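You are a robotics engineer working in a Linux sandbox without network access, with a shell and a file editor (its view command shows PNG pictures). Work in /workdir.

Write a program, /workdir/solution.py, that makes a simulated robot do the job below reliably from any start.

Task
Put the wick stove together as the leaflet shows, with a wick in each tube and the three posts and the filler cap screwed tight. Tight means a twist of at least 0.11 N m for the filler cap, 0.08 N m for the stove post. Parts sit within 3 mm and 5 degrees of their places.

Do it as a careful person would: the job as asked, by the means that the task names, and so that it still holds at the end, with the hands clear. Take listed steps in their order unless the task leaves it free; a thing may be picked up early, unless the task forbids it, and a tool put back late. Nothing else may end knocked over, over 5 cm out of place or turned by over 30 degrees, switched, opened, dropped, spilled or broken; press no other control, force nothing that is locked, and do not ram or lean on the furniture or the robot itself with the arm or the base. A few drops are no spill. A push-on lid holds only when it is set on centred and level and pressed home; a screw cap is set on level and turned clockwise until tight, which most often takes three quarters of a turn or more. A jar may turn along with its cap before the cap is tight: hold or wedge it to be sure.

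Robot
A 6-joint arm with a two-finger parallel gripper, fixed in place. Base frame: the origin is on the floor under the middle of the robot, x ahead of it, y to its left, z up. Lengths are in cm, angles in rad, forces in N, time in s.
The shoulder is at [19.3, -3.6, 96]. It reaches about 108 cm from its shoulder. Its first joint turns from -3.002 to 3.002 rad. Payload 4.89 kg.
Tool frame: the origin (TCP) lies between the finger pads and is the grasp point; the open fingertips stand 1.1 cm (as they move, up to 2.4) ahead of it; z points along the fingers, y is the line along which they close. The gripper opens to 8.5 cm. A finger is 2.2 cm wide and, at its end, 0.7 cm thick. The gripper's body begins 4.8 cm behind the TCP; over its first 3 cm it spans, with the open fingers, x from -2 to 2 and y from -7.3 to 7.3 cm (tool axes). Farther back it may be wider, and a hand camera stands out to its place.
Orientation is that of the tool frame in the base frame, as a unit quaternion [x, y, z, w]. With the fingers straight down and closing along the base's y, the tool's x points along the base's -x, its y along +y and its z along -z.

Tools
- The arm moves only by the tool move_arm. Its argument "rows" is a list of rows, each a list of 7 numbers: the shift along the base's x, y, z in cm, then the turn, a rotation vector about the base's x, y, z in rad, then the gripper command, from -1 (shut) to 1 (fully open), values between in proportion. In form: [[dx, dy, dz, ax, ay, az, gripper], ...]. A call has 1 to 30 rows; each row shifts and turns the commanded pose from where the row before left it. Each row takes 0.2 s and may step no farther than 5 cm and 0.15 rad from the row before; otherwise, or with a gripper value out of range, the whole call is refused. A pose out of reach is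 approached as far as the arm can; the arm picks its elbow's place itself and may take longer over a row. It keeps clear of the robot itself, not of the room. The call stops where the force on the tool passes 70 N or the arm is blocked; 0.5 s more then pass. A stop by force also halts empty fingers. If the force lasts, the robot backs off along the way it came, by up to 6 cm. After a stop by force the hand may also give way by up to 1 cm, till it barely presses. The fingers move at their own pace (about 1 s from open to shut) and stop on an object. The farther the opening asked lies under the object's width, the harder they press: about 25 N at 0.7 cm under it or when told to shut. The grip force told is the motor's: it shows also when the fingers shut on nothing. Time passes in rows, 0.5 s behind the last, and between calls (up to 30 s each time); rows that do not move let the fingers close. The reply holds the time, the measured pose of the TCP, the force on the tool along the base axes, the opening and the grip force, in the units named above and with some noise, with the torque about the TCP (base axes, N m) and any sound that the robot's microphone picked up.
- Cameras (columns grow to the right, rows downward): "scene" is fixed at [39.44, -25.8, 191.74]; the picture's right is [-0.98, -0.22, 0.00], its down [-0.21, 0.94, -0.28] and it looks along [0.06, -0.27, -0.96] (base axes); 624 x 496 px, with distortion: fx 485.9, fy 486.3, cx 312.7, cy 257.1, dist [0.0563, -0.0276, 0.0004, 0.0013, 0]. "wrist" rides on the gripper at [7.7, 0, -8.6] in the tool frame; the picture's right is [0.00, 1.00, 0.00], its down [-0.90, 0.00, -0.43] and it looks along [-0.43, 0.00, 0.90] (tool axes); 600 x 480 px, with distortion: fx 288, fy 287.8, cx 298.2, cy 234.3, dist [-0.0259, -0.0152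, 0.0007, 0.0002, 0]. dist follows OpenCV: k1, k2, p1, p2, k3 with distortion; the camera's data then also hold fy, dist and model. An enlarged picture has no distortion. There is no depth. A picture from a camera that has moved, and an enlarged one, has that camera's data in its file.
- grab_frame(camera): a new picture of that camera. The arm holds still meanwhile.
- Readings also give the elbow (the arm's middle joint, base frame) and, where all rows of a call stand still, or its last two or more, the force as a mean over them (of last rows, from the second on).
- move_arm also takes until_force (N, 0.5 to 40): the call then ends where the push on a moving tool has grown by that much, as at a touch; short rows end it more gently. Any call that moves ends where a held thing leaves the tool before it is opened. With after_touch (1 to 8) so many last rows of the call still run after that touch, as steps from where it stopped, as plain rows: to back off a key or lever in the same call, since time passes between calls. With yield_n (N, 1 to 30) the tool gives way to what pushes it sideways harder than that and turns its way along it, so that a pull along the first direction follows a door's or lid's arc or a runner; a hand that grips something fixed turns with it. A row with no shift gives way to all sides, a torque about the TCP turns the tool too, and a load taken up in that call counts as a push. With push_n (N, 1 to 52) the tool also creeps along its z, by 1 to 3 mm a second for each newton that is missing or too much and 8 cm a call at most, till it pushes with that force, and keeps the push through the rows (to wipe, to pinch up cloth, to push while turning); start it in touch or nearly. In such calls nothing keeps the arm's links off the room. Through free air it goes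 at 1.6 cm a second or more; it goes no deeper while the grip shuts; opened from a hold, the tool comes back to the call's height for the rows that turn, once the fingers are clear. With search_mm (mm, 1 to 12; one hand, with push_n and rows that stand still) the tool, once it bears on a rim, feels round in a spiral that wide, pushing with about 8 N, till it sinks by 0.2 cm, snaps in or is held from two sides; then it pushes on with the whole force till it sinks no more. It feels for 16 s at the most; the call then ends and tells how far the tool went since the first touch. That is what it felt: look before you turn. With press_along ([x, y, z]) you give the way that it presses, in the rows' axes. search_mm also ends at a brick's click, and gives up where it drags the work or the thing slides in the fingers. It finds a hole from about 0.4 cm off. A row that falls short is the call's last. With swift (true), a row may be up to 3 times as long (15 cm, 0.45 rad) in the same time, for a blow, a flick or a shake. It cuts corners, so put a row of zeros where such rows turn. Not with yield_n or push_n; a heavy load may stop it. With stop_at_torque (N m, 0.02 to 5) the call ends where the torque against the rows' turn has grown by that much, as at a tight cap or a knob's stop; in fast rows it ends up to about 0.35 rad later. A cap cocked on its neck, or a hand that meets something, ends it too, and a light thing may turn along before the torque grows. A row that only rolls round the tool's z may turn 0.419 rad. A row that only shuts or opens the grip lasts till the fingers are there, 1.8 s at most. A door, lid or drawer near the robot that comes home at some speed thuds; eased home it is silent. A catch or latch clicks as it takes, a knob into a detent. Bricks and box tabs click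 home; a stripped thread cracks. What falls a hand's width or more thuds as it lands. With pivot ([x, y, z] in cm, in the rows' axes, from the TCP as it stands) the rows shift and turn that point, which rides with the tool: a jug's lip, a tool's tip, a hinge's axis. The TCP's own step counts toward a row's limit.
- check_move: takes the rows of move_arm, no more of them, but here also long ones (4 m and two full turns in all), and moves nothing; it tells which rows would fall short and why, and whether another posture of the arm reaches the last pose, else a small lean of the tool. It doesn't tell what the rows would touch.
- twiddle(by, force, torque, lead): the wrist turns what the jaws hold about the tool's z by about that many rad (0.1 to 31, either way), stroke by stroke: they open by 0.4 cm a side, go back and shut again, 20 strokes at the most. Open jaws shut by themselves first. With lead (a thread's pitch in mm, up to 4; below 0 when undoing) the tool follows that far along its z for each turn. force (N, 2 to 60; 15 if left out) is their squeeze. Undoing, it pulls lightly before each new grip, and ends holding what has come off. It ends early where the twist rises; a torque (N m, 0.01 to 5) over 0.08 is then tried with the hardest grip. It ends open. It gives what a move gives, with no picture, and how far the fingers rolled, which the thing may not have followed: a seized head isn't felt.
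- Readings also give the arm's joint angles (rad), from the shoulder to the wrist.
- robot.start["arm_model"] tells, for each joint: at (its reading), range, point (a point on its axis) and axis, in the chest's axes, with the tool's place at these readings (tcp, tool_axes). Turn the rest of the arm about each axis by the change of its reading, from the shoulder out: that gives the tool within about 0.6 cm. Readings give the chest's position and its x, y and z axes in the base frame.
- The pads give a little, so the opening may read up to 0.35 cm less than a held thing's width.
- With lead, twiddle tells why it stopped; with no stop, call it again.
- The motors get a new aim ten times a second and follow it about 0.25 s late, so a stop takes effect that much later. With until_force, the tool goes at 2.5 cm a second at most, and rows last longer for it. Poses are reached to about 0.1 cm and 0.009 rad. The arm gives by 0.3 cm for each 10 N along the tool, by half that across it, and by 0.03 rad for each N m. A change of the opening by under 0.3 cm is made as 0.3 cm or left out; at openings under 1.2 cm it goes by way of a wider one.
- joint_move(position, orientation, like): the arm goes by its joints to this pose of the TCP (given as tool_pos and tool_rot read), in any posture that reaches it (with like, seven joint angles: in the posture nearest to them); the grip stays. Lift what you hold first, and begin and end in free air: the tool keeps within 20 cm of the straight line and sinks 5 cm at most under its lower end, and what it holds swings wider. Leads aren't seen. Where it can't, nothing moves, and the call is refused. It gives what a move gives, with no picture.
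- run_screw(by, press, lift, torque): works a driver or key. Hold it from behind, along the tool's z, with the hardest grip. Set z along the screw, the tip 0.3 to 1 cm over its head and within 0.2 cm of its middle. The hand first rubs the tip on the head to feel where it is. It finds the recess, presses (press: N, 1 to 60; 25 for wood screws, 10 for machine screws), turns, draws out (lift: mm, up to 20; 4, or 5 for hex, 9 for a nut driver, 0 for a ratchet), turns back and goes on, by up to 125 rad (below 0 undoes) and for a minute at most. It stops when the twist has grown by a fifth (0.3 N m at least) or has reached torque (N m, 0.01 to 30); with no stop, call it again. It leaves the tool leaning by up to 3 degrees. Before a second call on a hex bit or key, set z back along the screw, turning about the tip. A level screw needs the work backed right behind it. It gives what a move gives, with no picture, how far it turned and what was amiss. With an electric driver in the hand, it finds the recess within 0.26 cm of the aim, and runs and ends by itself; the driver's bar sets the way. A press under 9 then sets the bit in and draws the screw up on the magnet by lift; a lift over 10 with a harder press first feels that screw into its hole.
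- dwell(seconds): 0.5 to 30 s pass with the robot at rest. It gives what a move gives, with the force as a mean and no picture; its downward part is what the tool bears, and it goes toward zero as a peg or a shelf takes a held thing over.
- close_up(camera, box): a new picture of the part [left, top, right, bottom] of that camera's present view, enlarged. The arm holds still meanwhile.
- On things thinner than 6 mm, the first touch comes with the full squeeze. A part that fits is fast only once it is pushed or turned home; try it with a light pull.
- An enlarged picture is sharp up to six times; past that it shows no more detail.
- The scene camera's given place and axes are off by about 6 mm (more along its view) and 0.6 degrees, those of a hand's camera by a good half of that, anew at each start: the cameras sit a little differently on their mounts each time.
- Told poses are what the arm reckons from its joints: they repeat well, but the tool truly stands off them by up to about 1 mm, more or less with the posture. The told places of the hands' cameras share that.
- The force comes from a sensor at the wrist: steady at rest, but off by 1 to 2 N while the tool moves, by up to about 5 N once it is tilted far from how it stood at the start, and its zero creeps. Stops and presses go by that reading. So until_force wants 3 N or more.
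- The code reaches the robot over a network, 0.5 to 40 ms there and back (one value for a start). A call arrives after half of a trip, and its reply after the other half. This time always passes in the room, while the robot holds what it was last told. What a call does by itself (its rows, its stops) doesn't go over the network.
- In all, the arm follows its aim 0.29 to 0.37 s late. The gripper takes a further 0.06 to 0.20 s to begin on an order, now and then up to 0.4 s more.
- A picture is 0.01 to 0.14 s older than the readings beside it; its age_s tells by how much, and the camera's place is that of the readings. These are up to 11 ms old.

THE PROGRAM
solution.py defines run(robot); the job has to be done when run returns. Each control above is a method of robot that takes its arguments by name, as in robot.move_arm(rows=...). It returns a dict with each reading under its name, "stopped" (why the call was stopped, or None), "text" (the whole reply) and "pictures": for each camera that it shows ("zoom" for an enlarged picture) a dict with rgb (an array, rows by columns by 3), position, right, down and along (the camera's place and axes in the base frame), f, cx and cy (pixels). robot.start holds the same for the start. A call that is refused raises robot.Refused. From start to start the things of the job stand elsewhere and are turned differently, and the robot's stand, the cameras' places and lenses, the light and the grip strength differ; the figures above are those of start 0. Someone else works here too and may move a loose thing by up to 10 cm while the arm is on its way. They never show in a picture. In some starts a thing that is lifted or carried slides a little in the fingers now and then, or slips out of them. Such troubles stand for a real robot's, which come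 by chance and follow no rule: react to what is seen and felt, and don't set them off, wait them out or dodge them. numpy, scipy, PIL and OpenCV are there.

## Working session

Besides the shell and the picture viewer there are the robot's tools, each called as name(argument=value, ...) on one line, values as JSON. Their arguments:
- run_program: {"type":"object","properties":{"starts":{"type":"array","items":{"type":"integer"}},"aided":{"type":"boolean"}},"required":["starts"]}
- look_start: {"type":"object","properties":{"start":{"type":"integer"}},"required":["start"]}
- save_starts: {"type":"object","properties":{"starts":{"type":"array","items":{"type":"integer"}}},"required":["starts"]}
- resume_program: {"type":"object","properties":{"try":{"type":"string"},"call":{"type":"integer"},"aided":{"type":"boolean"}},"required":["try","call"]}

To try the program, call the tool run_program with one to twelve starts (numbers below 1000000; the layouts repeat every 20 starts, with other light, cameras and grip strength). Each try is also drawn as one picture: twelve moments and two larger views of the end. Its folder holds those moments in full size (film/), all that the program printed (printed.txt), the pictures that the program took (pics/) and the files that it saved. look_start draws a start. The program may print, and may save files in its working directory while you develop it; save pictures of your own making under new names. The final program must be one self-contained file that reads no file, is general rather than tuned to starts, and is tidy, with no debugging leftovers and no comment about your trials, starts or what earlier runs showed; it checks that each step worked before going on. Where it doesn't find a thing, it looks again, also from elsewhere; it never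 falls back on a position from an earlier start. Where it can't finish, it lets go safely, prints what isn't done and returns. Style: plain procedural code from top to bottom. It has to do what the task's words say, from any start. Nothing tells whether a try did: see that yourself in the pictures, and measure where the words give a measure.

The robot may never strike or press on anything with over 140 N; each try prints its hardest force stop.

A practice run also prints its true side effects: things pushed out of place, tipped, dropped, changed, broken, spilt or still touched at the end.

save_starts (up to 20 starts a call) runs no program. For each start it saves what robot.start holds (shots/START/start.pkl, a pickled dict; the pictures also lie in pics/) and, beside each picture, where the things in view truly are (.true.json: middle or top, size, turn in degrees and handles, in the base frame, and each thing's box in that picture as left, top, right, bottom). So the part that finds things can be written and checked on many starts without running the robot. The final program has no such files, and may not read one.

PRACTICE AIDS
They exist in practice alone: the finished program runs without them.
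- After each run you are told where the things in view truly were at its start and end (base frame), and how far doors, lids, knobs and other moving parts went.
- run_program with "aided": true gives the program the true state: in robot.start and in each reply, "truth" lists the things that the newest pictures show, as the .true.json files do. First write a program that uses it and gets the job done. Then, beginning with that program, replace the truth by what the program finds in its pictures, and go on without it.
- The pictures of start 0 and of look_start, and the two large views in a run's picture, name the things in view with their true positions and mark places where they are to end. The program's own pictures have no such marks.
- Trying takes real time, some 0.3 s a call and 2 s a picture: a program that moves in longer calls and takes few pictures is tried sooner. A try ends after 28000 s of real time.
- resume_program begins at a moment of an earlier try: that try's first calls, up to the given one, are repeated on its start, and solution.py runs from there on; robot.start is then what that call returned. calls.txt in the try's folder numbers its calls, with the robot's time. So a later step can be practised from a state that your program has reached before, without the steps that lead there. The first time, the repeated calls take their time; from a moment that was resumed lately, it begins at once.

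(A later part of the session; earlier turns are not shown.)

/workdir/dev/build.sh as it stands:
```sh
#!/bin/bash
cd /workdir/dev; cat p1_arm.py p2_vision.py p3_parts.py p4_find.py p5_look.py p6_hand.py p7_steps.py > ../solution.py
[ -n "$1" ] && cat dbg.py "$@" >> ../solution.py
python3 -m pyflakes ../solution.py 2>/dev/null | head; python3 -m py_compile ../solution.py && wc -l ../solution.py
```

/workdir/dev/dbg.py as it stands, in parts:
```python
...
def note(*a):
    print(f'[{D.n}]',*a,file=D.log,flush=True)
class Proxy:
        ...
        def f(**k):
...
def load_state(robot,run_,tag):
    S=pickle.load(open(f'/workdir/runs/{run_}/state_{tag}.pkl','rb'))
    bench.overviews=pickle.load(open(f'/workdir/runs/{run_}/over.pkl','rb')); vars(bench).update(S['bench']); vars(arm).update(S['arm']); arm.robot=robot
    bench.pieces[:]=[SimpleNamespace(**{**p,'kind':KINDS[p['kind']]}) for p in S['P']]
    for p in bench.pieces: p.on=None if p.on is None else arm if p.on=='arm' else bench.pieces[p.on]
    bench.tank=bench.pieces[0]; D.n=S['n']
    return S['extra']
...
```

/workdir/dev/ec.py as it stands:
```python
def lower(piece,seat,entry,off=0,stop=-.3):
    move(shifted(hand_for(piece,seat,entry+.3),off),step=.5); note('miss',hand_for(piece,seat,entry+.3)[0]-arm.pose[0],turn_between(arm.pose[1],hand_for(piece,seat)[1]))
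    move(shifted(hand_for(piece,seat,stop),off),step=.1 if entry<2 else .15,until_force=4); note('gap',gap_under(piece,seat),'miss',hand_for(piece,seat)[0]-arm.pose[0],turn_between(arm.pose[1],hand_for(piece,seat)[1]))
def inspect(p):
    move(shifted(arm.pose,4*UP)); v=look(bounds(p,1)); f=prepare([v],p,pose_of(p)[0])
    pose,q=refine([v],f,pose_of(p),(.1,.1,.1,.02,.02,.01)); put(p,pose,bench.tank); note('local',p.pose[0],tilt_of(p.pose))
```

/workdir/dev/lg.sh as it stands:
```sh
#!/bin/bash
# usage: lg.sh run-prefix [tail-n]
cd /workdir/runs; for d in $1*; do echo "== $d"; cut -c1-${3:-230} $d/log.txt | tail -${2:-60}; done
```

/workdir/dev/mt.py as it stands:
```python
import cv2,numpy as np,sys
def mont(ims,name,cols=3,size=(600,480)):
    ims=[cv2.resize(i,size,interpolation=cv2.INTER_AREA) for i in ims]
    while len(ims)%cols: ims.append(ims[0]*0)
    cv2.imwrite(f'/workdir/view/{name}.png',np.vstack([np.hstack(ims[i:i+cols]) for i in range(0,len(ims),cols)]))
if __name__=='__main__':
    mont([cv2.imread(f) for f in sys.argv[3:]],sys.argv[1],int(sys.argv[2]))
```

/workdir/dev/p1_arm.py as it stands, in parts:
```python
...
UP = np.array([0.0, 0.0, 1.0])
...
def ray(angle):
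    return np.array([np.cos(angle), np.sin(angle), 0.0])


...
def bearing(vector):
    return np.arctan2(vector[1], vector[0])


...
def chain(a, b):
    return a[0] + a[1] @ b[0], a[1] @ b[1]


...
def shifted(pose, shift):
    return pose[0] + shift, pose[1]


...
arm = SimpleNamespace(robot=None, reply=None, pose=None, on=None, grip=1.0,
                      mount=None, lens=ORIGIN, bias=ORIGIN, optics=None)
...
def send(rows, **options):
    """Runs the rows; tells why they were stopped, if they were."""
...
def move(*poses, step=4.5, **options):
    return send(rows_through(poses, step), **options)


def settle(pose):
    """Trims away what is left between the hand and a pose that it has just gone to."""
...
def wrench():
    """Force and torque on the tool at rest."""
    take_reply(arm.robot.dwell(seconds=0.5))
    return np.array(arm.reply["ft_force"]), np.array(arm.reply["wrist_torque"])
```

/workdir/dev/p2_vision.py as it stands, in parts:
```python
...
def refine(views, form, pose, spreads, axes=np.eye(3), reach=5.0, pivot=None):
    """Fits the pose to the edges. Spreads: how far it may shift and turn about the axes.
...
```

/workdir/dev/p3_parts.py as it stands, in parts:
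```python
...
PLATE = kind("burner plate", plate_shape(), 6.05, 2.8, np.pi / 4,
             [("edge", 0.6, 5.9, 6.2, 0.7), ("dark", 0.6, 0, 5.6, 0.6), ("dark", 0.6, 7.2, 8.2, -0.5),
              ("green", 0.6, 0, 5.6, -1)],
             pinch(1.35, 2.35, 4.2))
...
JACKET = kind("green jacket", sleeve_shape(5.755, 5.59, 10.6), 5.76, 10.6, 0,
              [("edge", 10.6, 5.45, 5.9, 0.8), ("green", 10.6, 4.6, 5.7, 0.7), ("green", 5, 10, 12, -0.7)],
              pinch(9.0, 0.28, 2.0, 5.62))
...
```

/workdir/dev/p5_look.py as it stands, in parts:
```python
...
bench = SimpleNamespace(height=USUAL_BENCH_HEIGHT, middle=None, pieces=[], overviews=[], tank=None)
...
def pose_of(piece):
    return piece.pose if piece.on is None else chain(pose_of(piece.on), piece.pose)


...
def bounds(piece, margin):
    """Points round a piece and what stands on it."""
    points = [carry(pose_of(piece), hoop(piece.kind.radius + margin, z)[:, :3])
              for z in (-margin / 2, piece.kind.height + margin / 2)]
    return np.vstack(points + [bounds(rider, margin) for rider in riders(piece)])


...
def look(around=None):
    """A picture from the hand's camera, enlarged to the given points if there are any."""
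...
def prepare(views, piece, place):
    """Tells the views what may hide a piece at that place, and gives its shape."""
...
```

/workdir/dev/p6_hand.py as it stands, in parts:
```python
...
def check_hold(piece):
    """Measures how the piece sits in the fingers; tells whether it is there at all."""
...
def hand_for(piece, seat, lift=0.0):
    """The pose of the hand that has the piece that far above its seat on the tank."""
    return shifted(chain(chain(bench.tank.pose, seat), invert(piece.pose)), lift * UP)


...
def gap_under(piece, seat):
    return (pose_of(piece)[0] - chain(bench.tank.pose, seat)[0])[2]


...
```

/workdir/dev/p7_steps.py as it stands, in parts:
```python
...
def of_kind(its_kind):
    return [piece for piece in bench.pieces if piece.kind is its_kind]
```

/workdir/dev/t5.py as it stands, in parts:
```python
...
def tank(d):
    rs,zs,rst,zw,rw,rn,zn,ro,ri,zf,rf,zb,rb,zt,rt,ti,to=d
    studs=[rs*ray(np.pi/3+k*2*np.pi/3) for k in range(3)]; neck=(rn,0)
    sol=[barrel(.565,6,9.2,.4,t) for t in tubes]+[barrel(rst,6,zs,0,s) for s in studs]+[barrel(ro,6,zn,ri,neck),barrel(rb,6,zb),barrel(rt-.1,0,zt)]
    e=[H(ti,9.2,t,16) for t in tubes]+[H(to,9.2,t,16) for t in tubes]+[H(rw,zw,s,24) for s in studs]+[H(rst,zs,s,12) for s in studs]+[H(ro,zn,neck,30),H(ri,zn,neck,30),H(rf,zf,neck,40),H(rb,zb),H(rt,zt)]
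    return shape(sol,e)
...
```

```bash
cd /workdir/dev
cat > e8.py <<'E'
def platefit():
    pl=of_kind(PLATE)[0]; v=look(bounds(pl,.5)); f=prepare([v],pl,pose_of(pl)[0])
    pose,q=refine([v],f,pose_of(pl),(.1,.1,.01,0,0,0)); return pose[0]
def run(robot):
    robot=Proxy(robot); seat=load_state(robot,'015_start2','gree'); p=of_kind(JACKET)[0]
    c=platefit(); note('plate',c,'aim',chain(bench.tank.pose,seat)[0])
    f0,t0=wrench()
    for off in ((0,0),(-.1,0),(-.1,.1),(0,.1),(.1,.1),(.1,0),(.1,-.1),(0,-.1),(-.1,-.1),(-.2,0),(-.2,.1),(-.1,.2),(0,.2),(-.2,-.1),(-.2,.2)):
        goal=lambda h:shifted(hand_for(p,seat,h),[*off,0])
        move(goal(.8),step=.5); settle(goal(.75)); move(goal(.15),step=.07,until_force=3)
        g=gap_under(p,seat); rel=(pose_of(p)[0]-c)[:2]; s=''
        if g>.3:
            send([[0,0,0,0,0,0,arm.grip]]*4,push_n=3); f=np.array(arm.reply['mean force'])-f0; t=np.array(arm.reply['wrist_torque'])-t0
            at=arm.pose[0]+100*np.cross(f,t)/(f@f); at=at+f*(c[2]+.9-at[2])/f[2]; s=f'F {f} contact {(at-c)[:2]}'
        note('RES',off,'rel',rel,'gap %.2f'%g,s)
        move(shifted(arm.pose,(1.0-gap_under(p,seat))*UP),step=.5)
        check_hold(p); c=platefit()
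E
./build.sh ec.py e8.py
```

```text
1151 ../solution.py
```

resume_program(try="015_start2", call=414)

```text
start 2: the program ran to its end; ended at 642 s after 123 calls; force stops 0; side effects: stove outer is still touched; picture: runs/019_start2/film.png
truly, at the start (base frame, cm): stove tank middle [57.3, -50.7, 77.6], turned -141.0 degrees; burner plate middle [78.7, -43.6, 74.4], turned -142.0 degrees; stiff wick middle [67.2, -20.4, 76.3], turned -133.0 degrees; stiff wick middle [64.7, -23.0, 76.3], turned -133.0 degrees; stiff wick middle [62.3, -25.6, 76.3], turned -133.0 degrees; stiff wick middle [59.8, -28.3, 76.3], turned -133.0 degrees; stiff wick middle [70.0, -23.0, 76.3], turned -133.0 degrees; stiff wick middle [67.5, -25.6, 76.3], turned -133.0 degrees; stiff wick middle [65.0, -28.2, 76.3], turned -133.0 degrees; stiff wick middle [62.6, -30.9, 76.3], turned -133.0 degrees; narrow chimney middle [80.5, -10.7, 76.5], turned -70.0 degrees; middle chimney middle [47.4, -66.0, 77.4], turned -132.0 degrees; green jacket middle [43.2, -79.6, 78.3], turned 44.0 degrees; flame spreader middle [25.0, -78.7, 74.5], turned -124.0 degrees; pan ring middle [88.7, -27.9, 74.2], turned -115.0 degrees; filler cap middle [36.9, -44.4, 73.8], turned -64.0 degrees
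truly, at the end (base frame, cm): stove tank middle [57.3, -50.8, 77.6], turned -141.0 degrees; burner plate middle [57.2, -50.8, 82.4], turned 83.0 degrees; stiff wick middle [60.5, -52.5, 81.8], turned 39.0 degrees; stiff wick middle [54.1, -49.1, 81.8], turned 145.0 degrees; narrow chimney middle [57.1, -50.8, 84.9], turned 89.0 degrees; middle chimney middle [57.2, -50.8, 85.8], turned -152.0 degrees; green jacket middle [57.0, -50.6, 87.5], turned 98.0 degrees; flame spreader middle [57.0, -50.8, 89.1], turned 65.0 degrees; pan ring middle [88.7, -27.9, 74.2], turned -115.0 degrees; filler cap middle [52.2, -44.6, 80.1], turned -24.0 degrees; stove post middle [32.6, -61.1, 80.9], turned -132.0 degrees; stove post middle [29.3, -64.8, 80.9], turned -132.0 degrees; stove post middle [26.0, -68.5, 80.9], turned -132.0 degrees; post block middle [29.3, -64.8, 74.4], turned -132.0 degrees; wick block middle [64.9, -25.6, 74.3], turned -133.0 degrees; leaflet middle [95.0, -57.2, 86.3], turned -129.0 degrees
```

```bash
cd /workdir; dev/lg.sh 019 400 330 | grep -e RES -e 'plate \['; dev/lg.sh 019 400 330 | grep platefit | sed 's/ d \[.*//' | cut -c1-90| head -16;  python3 dev/mt.py f 2 runs/019*/fits/00[12].jpg
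```

```text
[415] plate [ 57.178 -50.848  80.71 ] aim [ 57.217 -50.862  81.108]
[422] RES (0, 0) rel [0.049 0.058] gap 0.55 F [-0.14 -0.23  0.09] contact [31.75 64.51]
[428] RES (-0.1, 0) rel [0.012 0.028] gap 0.18 
[437] RES (-0.1, 0.1) rel [-0.141  0.027] gap 0.51 F [ 0.75 -0.57  2.74] contact [-7.029 -0.424]
[444] RES (0, 0.1) rel [0.011 0.052] gap 0.11 
[450] RES (0.1, 0.1) rel [ 0.181 -0.01 ] gap 0.55 F [-0.37 -0.1   2.66] contact [ 4.249 -6.075]
[459] RES (0.1, 0) rel [ 0.142 -0.039] gap 0.56 F [ 0.13 -0.14  2.74] contact [ 4.584 -2.218]
[468] RES (0.1, -0.1) rel [ 0.046 -0.108] gap 0.60 F [-0.18 -0.2   2.74] contact [ 3.298 -2.459]
[477] RES (0, -0.1) rel [-0.034 -0.143] gap 0.58 F [-0.08 -0.7   3.07] contact [ 1.2   -1.241]
[484] RES (-0.1, -0.1) rel [-0.102 -0.154] gap 0.58 F [ 0.16 -0.14  2.72] contact [ 2.062 -5.307]
[492] RES (-0.2, 0) rel [-0.222 -0.024] gap 0.53 F [ 0.78 -0.81  2.75] contact [-4.906  0.981]
[501] RES (-0.2, 0.1) rel [-0.154  0.018] gap 0.50 F [ 0.84 -0.68  2.68] contact [-10.003   0.768]
[509] RES (-0.1, 0.2) rel [-0.086  0.199] gap 0.47 F [ 0.2  -0.96  2.44] contact [-0.056  4.1  ]
[518] RES (0, 0.2) rel [-0.002  0.089] gap 0.52 F [-0.1  -0.78  2.59] contact [2.663 1.275]
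[527] RES (-0.2, -0.1) rel [-0.194 -0.11 ] gap 0.63 F [ 0.23 -0.34  2.67] contact [-6.567 -4.745]
[534] RES (-0.2, 0.2) rel [-0.23   0.118] gap 0.55 F [ 0.2 -0.5  2.7] contact [-3.816 -0.554]
[415]   fit#1 platefit burner plate q=0.90 n=111 [ 57.178 -50.848  80.71 ]
[425]   fit#3 platefit burner plate q=0.93 n=123 [ 57.179 -50.837  80.71 ]
[431]   fit#5 platefit burner plate q=0.92 n=124 [ 57.187 -50.814  80.71 ]
[440]   fit#7 platefit burner plate q=0.91 n=116 [ 57.182 -50.828  80.711]
[447]   fit#9 platefit burner plate q=0.91 n=124 [ 57.168 -50.811  80.709]
[453]   fit#11 platefit burner plate q=0.90 n=126 [ 57.193 -50.838  80.71 ]
[462]   fit#13 platefit burner plate q=0.92 n=119 [ 57.198 -50.799  80.71 ]
[471]   fit#15 platefit burner plate q=0.92 n=118 [ 57.197 -50.805  80.71 ]
[480]   fit#17 platefit burner plate q=0.95 n=100 [ 57.178 -50.81   80.709]
[487]   fit#19 platefit burner plate q=0.93 n=84 [ 57.212 -50.833  80.709]
[495]   fit#21 platefit burner plate q=0.92 n=103 [ 57.197 -50.795  80.708]
[504]   fit#23 platefit burner plate q=0.96 n=116 [ 57.178 -50.816  80.71 ]
[512]   fit#25 platefit burner plate q=0.90 n=122 [ 57.2   -50.808  80.711]
[521]   fit#27 platefit burner plate q=0.94 n=124 [ 57.19  -50.819  80.71 ]
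[530]   fit#29 platefit burner plate q=0.90 n=93 [ 57.217 -50.793  80.709]
[537]   fit#31 platefit burner plate q=0.89 n=112 [ 57.206 -50.849  80.709]
```

View /workdir/view/f.png

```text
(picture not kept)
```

```bash
cd /workdir/dev
cat > e9.py <<'E'
def platefit():
    pl=of_kind(PLATE)[0]; v=look(bounds(pl,.5)); f=prepare([v],pl,pose_of(pl)[0])
    pose,q=refine([v],f,pose_of(pl),(.1,.1,.01,0,0,0)); return pose[0]
def run(robot):
    robot=Proxy(robot); seat=load_state(robot,'015_start2','gree'); p=of_kind(JACKET)[0]
    z=chain(bench.tank.pose,seat)[0][2]+.06
    for off in ((0,0),(-.15,0),(0,.15),(.15,0),(0,-.15),(0,0),(.2,.15),(-.2,.15),(0,0),(-.15,-.2),(.15,-.2),(0,0)):
        check_hold(p); c=platefit(); c[2]=z
        move(hand_for(p,seat,1.1),step=.5); f0,t0=wrench(); tr=[]
        for h in (.95,.8,.68):
            move(shifted(arm.pose,c+[*off,h]-pose_of(p)[0])); tr.append((pose_of(p)[0]-c)-[*off,h])
        move(shifted(arm.pose,-.9*UP),step=.07,until_force=3)
        note('RES',off,'track',*tr,'end',pose_of(p)[0]-c)
        shift=np.zeros(3)
        for k in range(10):
            if (pose_of(p)[0]-c)[2]<.25: break
            send([[*shift/2,0,0,0,arm.grip]]*2+[[0,0,0,0,0,0,arm.grip]]*3,push_n=3,press_along=[0,0,-1])
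            f=np.array(arm.reply['mean force'])-f0; t=np.array(arm.reply['wrist_torque'])-t0
            at=arm.pose[0]+100*np.cross(f,t)/(f@f); at=at+f*(c[2]+.5-at[2])/max(f[2],1)
            note('RES   ',k,pose_of(p)[0]-c,f,(at-c)[:2]); shift=-.06*ray(bearing(at-c))*(f[2]>1.5)
        move(shifted(arm.pose,(1.2-gap_under(p,seat))*UP),step=.5)
E
./build.sh ec.py e9.py
```

```text
1155 ../solution.py
```

resume_program(try="015_start2", call=414)

```text
start 2: the program ran to its end; ended at 759 s after 191 calls; force stops 0; side effects: stove outer is still touched; picture: runs/020_start2/film.png
truly, at the start (base frame, cm): stove tank middle [57.3, -50.7, 77.6], turned -141.0 degrees; burner plate middle [78.7, -43.6, 74.4], turned -142.0 degrees; stiff wick middle [67.2, -20.4, 76.3], turned -133.0 degrees; stiff wick middle [64.7, -23.0, 76.3], turned -133.0 degrees; stiff wick middle [62.3, -25.6, 76.3], turned -133.0 degrees; stiff wick middle [59.8, -28.3, 76.3], turned -133.0 degrees; stiff wick middle [70.0, -23.0, 76.3], turned -133.0 degrees; stiff wick middle [67.5, -25.6, 76.3], turned -133.0 degrees; stiff wick middle [65.0, -28.2, 76.3], turned -133.0 degrees; stiff wick middle [62.6, -30.9, 76.3], turned -133.0 degrees; narrow chimney middle [80.5, -10.7, 76.5], turned -70.0 degrees; middle chimney middle [47.4, -66.0, 77.4], turned -132.0 degrees; green jacket middle [43.2, -79.6, 78.3], turned 44.0 degrees; flame spreader middle [25.0, -78.7, 74.5], turned -124.0 degrees; pan ring middle [88.7, -27.9, 74.2], turned -115.0 degrees; filler cap middle [36.9, -44.4, 73.8], turned -64.0 degrees
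truly, at the end (base frame, cm): stove tank middle [57.3, -50.8, 77.6], turned -141.0 degrees; burner plate middle [57.3, -50.6, 82.4], turned 84.0 degrees; stiff wick middle [60.5, -52.5, 81.8], turned 39.0 degrees; narrow chimney middle [57.3, -50.7, 84.9], turned 89.0 degrees; middle chimney middle [57.3, -50.7, 85.8], turned -152.0 degrees; green jacket middle [57.3, -50.6, 87.8], turned 98.0 degrees; flame spreader middle [57.3, -50.7, 89.1], turned 65.0 degrees; pan ring middle [88.7, -27.9, 74.2], turned -115.0 degrees; filler cap middle [52.2, -44.6, 80.1], turned -24.0 degrees; stove post middle [32.6, -61.1, 80.9], turned -132.0 degrees; stove post middle [29.3, -64.8, 80.9], turned -132.0 degrees; stove post middle [26.0, -68.5, 80.9], turned -132.0 degrees; wick block middle [64.9, -25.6, 74.3], turned -133.0 degrees; post block middle [29.3, -64.8, 74.4], turned -132.0 degrees; leaflet middle [95.0, -57.2, 86.3], turned -129.0 degrees
```

```bash
cd /workdir; d=$(ls runs | tail -1); echo $d; dev/lg.sh ${d:0:3} 600 200 | grep -e RES
```

```text
020_start2
[422] RES (0, 0) track [0.022 0.025 0.019] [ 0.042  0.015 -0.011] [-0.068 -0.015 -0.021] end [-0.021 -0.029  0.041]
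[431] RES (-0.15, 0) track [-0.037 -0.035  0.026] [ 0.063  0.045 -0.054] [-0.007 -0.065  0.046] end [-0.173 -0.073  0.509]
[432] RES    0 [-0.158 -0.075  0.458] [ 1.44 -0.54  2.75] [-12.855  -3.924]
[433] RES    1 [-0.168 -0.075  0.468] [ 1.36 -0.59  2.9 ] [-10.067  -3.855]
[434] RES    2 [-0.161 -0.053  0.449] [ 0.76 -1.17  3.35] [-8.078 -1.463]
[435] RES    3 [-0.043 -0.023  0.359] [ 0.79 -0.61  2.07] [-13.164  -1.331]
[436] RES    4 [-0.028 -0.035  0.312] [ 0.18 -1.29  2.98] [-8.616  0.216]
[437] RES    5 [-0.028 -0.035  0.302] [ 0.15 -1.23  2.9 ] [-9.25 -1.57]
[438] RES    6 [0.011 0.01  0.251] [-0.05 -1.71  2.99] [-8.231  2.707]
[439] RES    7 [ 0.034 -0.001  0.254] [-0.29 -1.42  3.39] [-7.126  1.911]
[440] RES    8 [0.24  0.057 0.037] [-0.17 -0.31  0.51] [-20.16    3.563]
[449] RES (0, 0.15) track [-0.011  0.    -0.019] [-0.001 -0.01  -0.039] [ 0.009 -0.01   0.041] end [0.049 0.126 0.017]
[458] RES (0.15, 0) track [ 0.045 -0.054  0.018] [-0.045  0.016 -0.022] [ 0.065 -0.004  0.018] end [ 0.237 -0.06   0.508]
[459] RES    0 [ 0.147 -0.03   0.508] [ 0.65 -0.45  3.06] [-2.918 -3.998]
[460] RES    1 [ 0.217 -0.04   0.498] [ 0.22 -0.11  3.45] [-3.168 -6.121]
[461] RES    2 [0.155 0.121 0.512] [-0.59 -0.99  3.21] [ 2.01  -2.344]
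[462] RES    3 [0.132 0.152 0.499] [-0.24 -0.89  3.46] [ 3.097 -2.093]
[463] RES    4 [0.138 0.154 0.51 ] [ 0.24 -0.6   3.33] [ 0.407 -2.629]
[464] RES    5 [0.055 0.281 0.462] [ 0.2  -1.02  1.67] [-7.309  5.54 ]
[465] RES    6 [0.125 0.161 0.012] [-0.49  0.19  2.26] [-0.805 -6.715]
[474] RES (0, -0.15) track [-0.034 -0.031 -0.059] [ 0.076 -0.021  0.061] [-0.034  0.039  0.041] end [-0.011 -0.168  0.502]
[475] RES    0 [-0.072 -0.093  0.482] [-0.15 -0.45  3.3 ] [ 2.946 -3.191]
[476] RES    1 [-0.072 -0.103  0.482] [-0.01 -0.29  3.57] [ 0.803 -2.802]
[477] RES    2 [-0.072 -0.063  0.502] [-0.08 -0.43  3.13] [ 2.175 -2.823]
[478] RES    3 [-0.172 -0.013  0.482] [ 0.62 -0.86  3.61] [-2.268 -0.239]
[479] RES    4 [-0.122 -0.003  0.482] [-0.3  -0.17  3.68] [ 1.154 -4.746]
[480] RES    5 [-0.141  0.062  0.512] [ 0.23 -0.33  3.23] [-1.763 -3.799]
[481] RES    6 [-0.147  0.079  0.495] [-0.15 -1.51  3.79] [-1.903 -1.974]
[482] RES    7 [-0.14   0.101  0.512] [ 0.6  -2.49  3.32] [-3.849  1.761]
[483] RES    8 [-0.13   0.101  0.496] [-0.48 -1.59  3.77] [-1.908 -0.359]
[484] RES    9 [0.003 0.099 0.435] [ 0.02 -1.06  3.2 ] [-3.275  0.137]
[493] RES (0, 0) track [ 0.051  0.04  -0.045] [-0.029  0.01   0.065] [-0.019 -0.02  -0.045] end [ 0.011 -0.04   0.515]
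[494] RES    0 [ 0.011 -0.02   0.525] [ 0.6  -0.4   2.83] [-3.83  -4.698]
[495] RES    1 [ 0.021 -0.02   0.515] [ 0.63 -0.98  3.63] [-2.476 -2.799]
[496] RES    2 [0.058 0.036 0.516] [-0.03 -0.84  2.86] [ 0.225 -3.644]
[497] RES    3 [0.038 0.086 0.476] [ 0.51 -1.72  3.43] [-3.471 -2.242]
[498] RES    4 [0.184 0.174 0.113] [-0.23 -0.37  0.47] [1.202 0.587]
[507] RES (0.2, 0.15) track [ 0.029 -0.059 -0.039] [-0.001  0.031  0.061] [ 0.019  0.031 -0.039] end [0.232 0.135 0.489]
[508] RES    0 [0.232 0.125 0.479] [-0.18 -0.27  3.1 ] [ 4.198 -3.904]
[509] RES    1 [0.115 0.194 0.512] [ 0.43 -0.39  2.33] [-0.482  0.421]
[510] RES    2 [0.132 0.155 0.479] [-0.07 -0.76  3.45] [1.988 0.531]
[511] RES    3 [0.132 0.155 0.489] [ 0.12 -0.46  2.7 ] [ 3.435 -0.66 ]
[512] RES    4 [0.133 0.165 0.437] [ 1.21 -0.58  3.15] [0.235 0.976]
[513] RES    5 [0.123 0.165 0.427] [ 1.27 -0.73  3.  ] [1.701 1.914]
[514] RES    6 [0.003 0.06  0.241] [0.12 0.14 0.58] [ 6.473 -3.144]
[523] RES (-0.2, 0.15) track [-0.015 -0.072 -0.05 ] [-0.025  0.048  0.06 ] [-0.005  0.018 -0.02 ] end [-0.205  0.148  0.53 ]
[524] RES    0 [-0.218  0.134  0.511] [0.52 0.05 3.05] [-3.379 -6.369]
[525] RES    1 [-0.238  0.2    0.501] [ 0.06 -0.11  2.91] [-0.117 -5.758]
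[526] RES    2 [-0.247  0.224  0.481] [-0.52 -0.62  2.65] [-0.135 -4.197]
[527] RES    3 [-0.268  0.27   0.511] [-0.02 -1.31  2.96] [ 0.336 -2.03 ]
[528] RES    4 [-0.254  0.293  0.499] [-0.25 -2.49  3.46] [-1.453  0.909]
[529] RES    5 [-0.187  0.249  0.471] [-0.65 -1.54  3.21] [-1.213 -2.51 ]
[530] RES    6 [-0.18   0.3    0.508] [-0.46 -3.01  3.38] [0.142 0.245]
[531] RES    7 [-0.188  0.32   0.491] [-0.01 -1.57  2.4 ] [-2.832  1.623]
[532] RES    8 [-0.179  0.255  0.462] [-0.9  -1.02  3.18] [-2.5   -2.228]
[533] RES    9 [-0.141  0.291  0.472] [-0.77 -1.86  3.35] [-1.745 -0.356]
[542] RES (0, 0) track [-0.059 -0.009  0.053] [ 0.061  0.001 -0.027] [-0.039 -0.029  0.033] end [-0.039  0.001  0.543]
[543] RES    0 [-0.039 -0.019  0.533] [ 0.06 -0.4   3.33] [ 0.279 -4.316]
[544] RES    1 [-0.092  0.047  0.535] [ 0.06 -0.85  3.59] [ 2.14  -2.344]
[545] RES    2 [-0.122  0.097  0.525] [-0.02 -0.71  3.15] [ 0.675 -0.475]
[546] RES    3 [-0.132  0.138  0.525] [ 0.07 -1.1   3.26] [0.381 1.386]
[547] RES    4 [-0.132  0.118  0.515] [ 0.16 -0.97  3.32] [ 1.073 -0.4  ]
[548] RES    5 [-0.136  0.099  0.503] [ 1.52 -0.66  3.76] [-0.091 -2.777]
[549] RES    6 [-0.222  0.178  0.515] [ 0.59 -0.42  3.47] [-0.166 -4.942]
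[550] RES    7 [-0.26   0.171  0.485] [ 0.65 -1.01  3.09] [-1.962 -0.824]
[551] RES    8 [-0.249  0.196  0.49 ] [-0.94 -1.18  3.42] [ 0.777 -2.633]
[552] RES    9 [-0.261  0.266  0.495] [-0.27 -1.14  3.28] [ 0.857 -1.099]
[561] RES (-0.15, -0.2) track [-0.002  0.003 -0.017] [-0.002 -0.007 -0.017] [ 0.028 -0.007  0.023] end [-0.185 -0.271  0.505]
[562] RES    0 [-0.185 -0.281  0.495] [-0.29 -0.19  3.34] [ 2.785 -2.807]
[563] RES    1 [-0.235 -0.211  0.505] [-0.18 -0.62  3.5 ] [ 1.964 -2.607]
[564] RES    2 [-0.265 -0.161  0.485] [ 0.   -1.22  3.49] [-0.033  1.968]
[565] RES    3 [-0.267 -0.215  0.484] [0.04 0.17 3.56] [ 1.862 -3.011]
[566] RES    4 [-0.325 -0.161  0.495] [-0.11 -0.84  3.12] [ 1.037 -0.451]
[567] RES    5 [-0.407 -0.145  0.494] [ 0.24 -0.38  3.31] [-0.2   -2.381]
[568] RES    6 [-0.405 -0.116  0.489] [-0.52 -0.85  3.33] [-0.468 -2.525]
[569] RES    7 [-0.385 -0.021  0.495] [-0.18 -0.88  2.85] [3.512 2.123]
[570] RES    8 [-0.367 -0.015  0.494] [-0.05 -0.64  3.62] [ 1.164 -0.563]
[571] RES    9 [-0.437 -0.055  0.474] [ 0.25 -0.57  3.26] [-0.973  0.237]
[580] RES (0.15, -0.2) track [-0.001  0.004 -0.016] [-0.001  0.004 -0.006] [0.019 0.014 0.014] end [ 0.161 -0.283  0.495]
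[581] RES    0 [ 0.151 -0.233  0.495] [ 0.7  -0.09  3.3 ] [-2.963 -4.452]
[582] RES    1 [ 0.151 -0.243  0.495] [0.79 0.04 3.39] [-4.595 -7.145]
[583] RES    2 [ 0.201 -0.143  0.495] [ 0.88 -0.89  3.5 ] [-4.664 -1.69 ]
[584] RES    3 [ 0.251 -0.143  0.485] [-0.41 -0.75  4.06] [-0.864 -3.514]
[585] RES    4 [ 0.321 -0.073  0.485] [ 0.02 -0.39  4.22] [-0.856 -5.256]
[586] RES    5 [ 0.319 -0.006  0.494] [ 0.43 -0.87  4.14] [-1.311 -2.681]
[587] RES    6 [0.331 0.017 0.505] [-0.03 -1.68  3.48] [-2.32 -0.88]
[588] RES    7 [0.35  0.012 0.504] [-0.89 -2.29  4.24] [0.383 1.542]
[589] RES    8 [0.327 0.01  0.506] [ 0.   -1.06  4.02] [-2.242 -0.291]
[590] RES    9 [0.419 0.024 0.504] [ 0.28 -0.03  3.17] [-1.698 -4.641]
[599] RES (0, 0) track [-0.029  0.006 -0.009] [ 0.011 -0.014 -0.029] [ 0.011 -0.014  0.021] end [ 0.014 -0.055  0.504]
[600] RES    0 [-0.026  0.015  0.504] [ 0.15 -0.26  2.79] [ 1.054 -4.939]
[601] RES    1 [-0.054  0.068  0.484] [ 0.33 -0.37  2.77] [-1.116 -4.372]
[602] RES    2 [-0.044  0.138  0.464] [ 0.38 -0.49  3.05] [-1.025 -3.926]
[603] RES    3 [-0.074  0.118  0.394] [ 0.31 -0.46  2.66] [-3.822 -3.572]
[604] RES    4 [0.081 0.246 0.061] [ 0.27 -0.27 -0.05] [ 0.549 -3.508]
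```

```bash
cd /workdir; ls dev; wc -l dev/p*.py; cat dev/build.sh dev/lg.sh
```

```text
build.sh
cal14.pkl
cal2.pkl
cal7.pkl
dbg.py
devlib.py
e1.py
e2.py
e3.py
e4.py
e5.py
e6.py
e7.py
e8.py
e9.py
ec.py
geo.py
lg.sh
mont.py
mt.py
p1_arm.py
p2_vision.py
p3_parts.py
p4_find.py
p5_look.py
p6_hand.py
p7_steps.py
probe1.py
probe2.py
probe3.py
t1.py
t2.py
t3.py
t4.py
t5.py
t6.py
t7.py
t8.py
t9.py
tankpose2.pkl
  186 dev/p1_arm.py
  258 dev/p2_vision.py
  129 dev/p3_parts.py
   65 dev/p4_find.py
  228 dev/p5_look.py
  185 dev/p6_hand.py
   21 dev/p7_steps.py
   41 dev/probe1.py
   15 dev/probe2.py
   10 dev/probe3.py
 1138 total
#!/bin/bash
cd /workdir/dev; cat p1_arm.py p2_vision.py p3_parts.py p4_find.py p5_look.py p6_hand.py p7_steps.py > ../solution.py
[ -n "$1" ] && cat dbg.py "$@" >> ../solution.py
python3 -m pyflakes ../solution.py 2>/dev/null | head; python3 -m py_compile ../solution.py && wc -l ../solution.py
#!/bin/bash
# usage: lg.sh run-prefix [tail-n]
cd /workdir/runs; for d in $1*; do echo "== $d"; cut -c1-${3:-230} $d/log.txt | tail -${2:-60}; done
```

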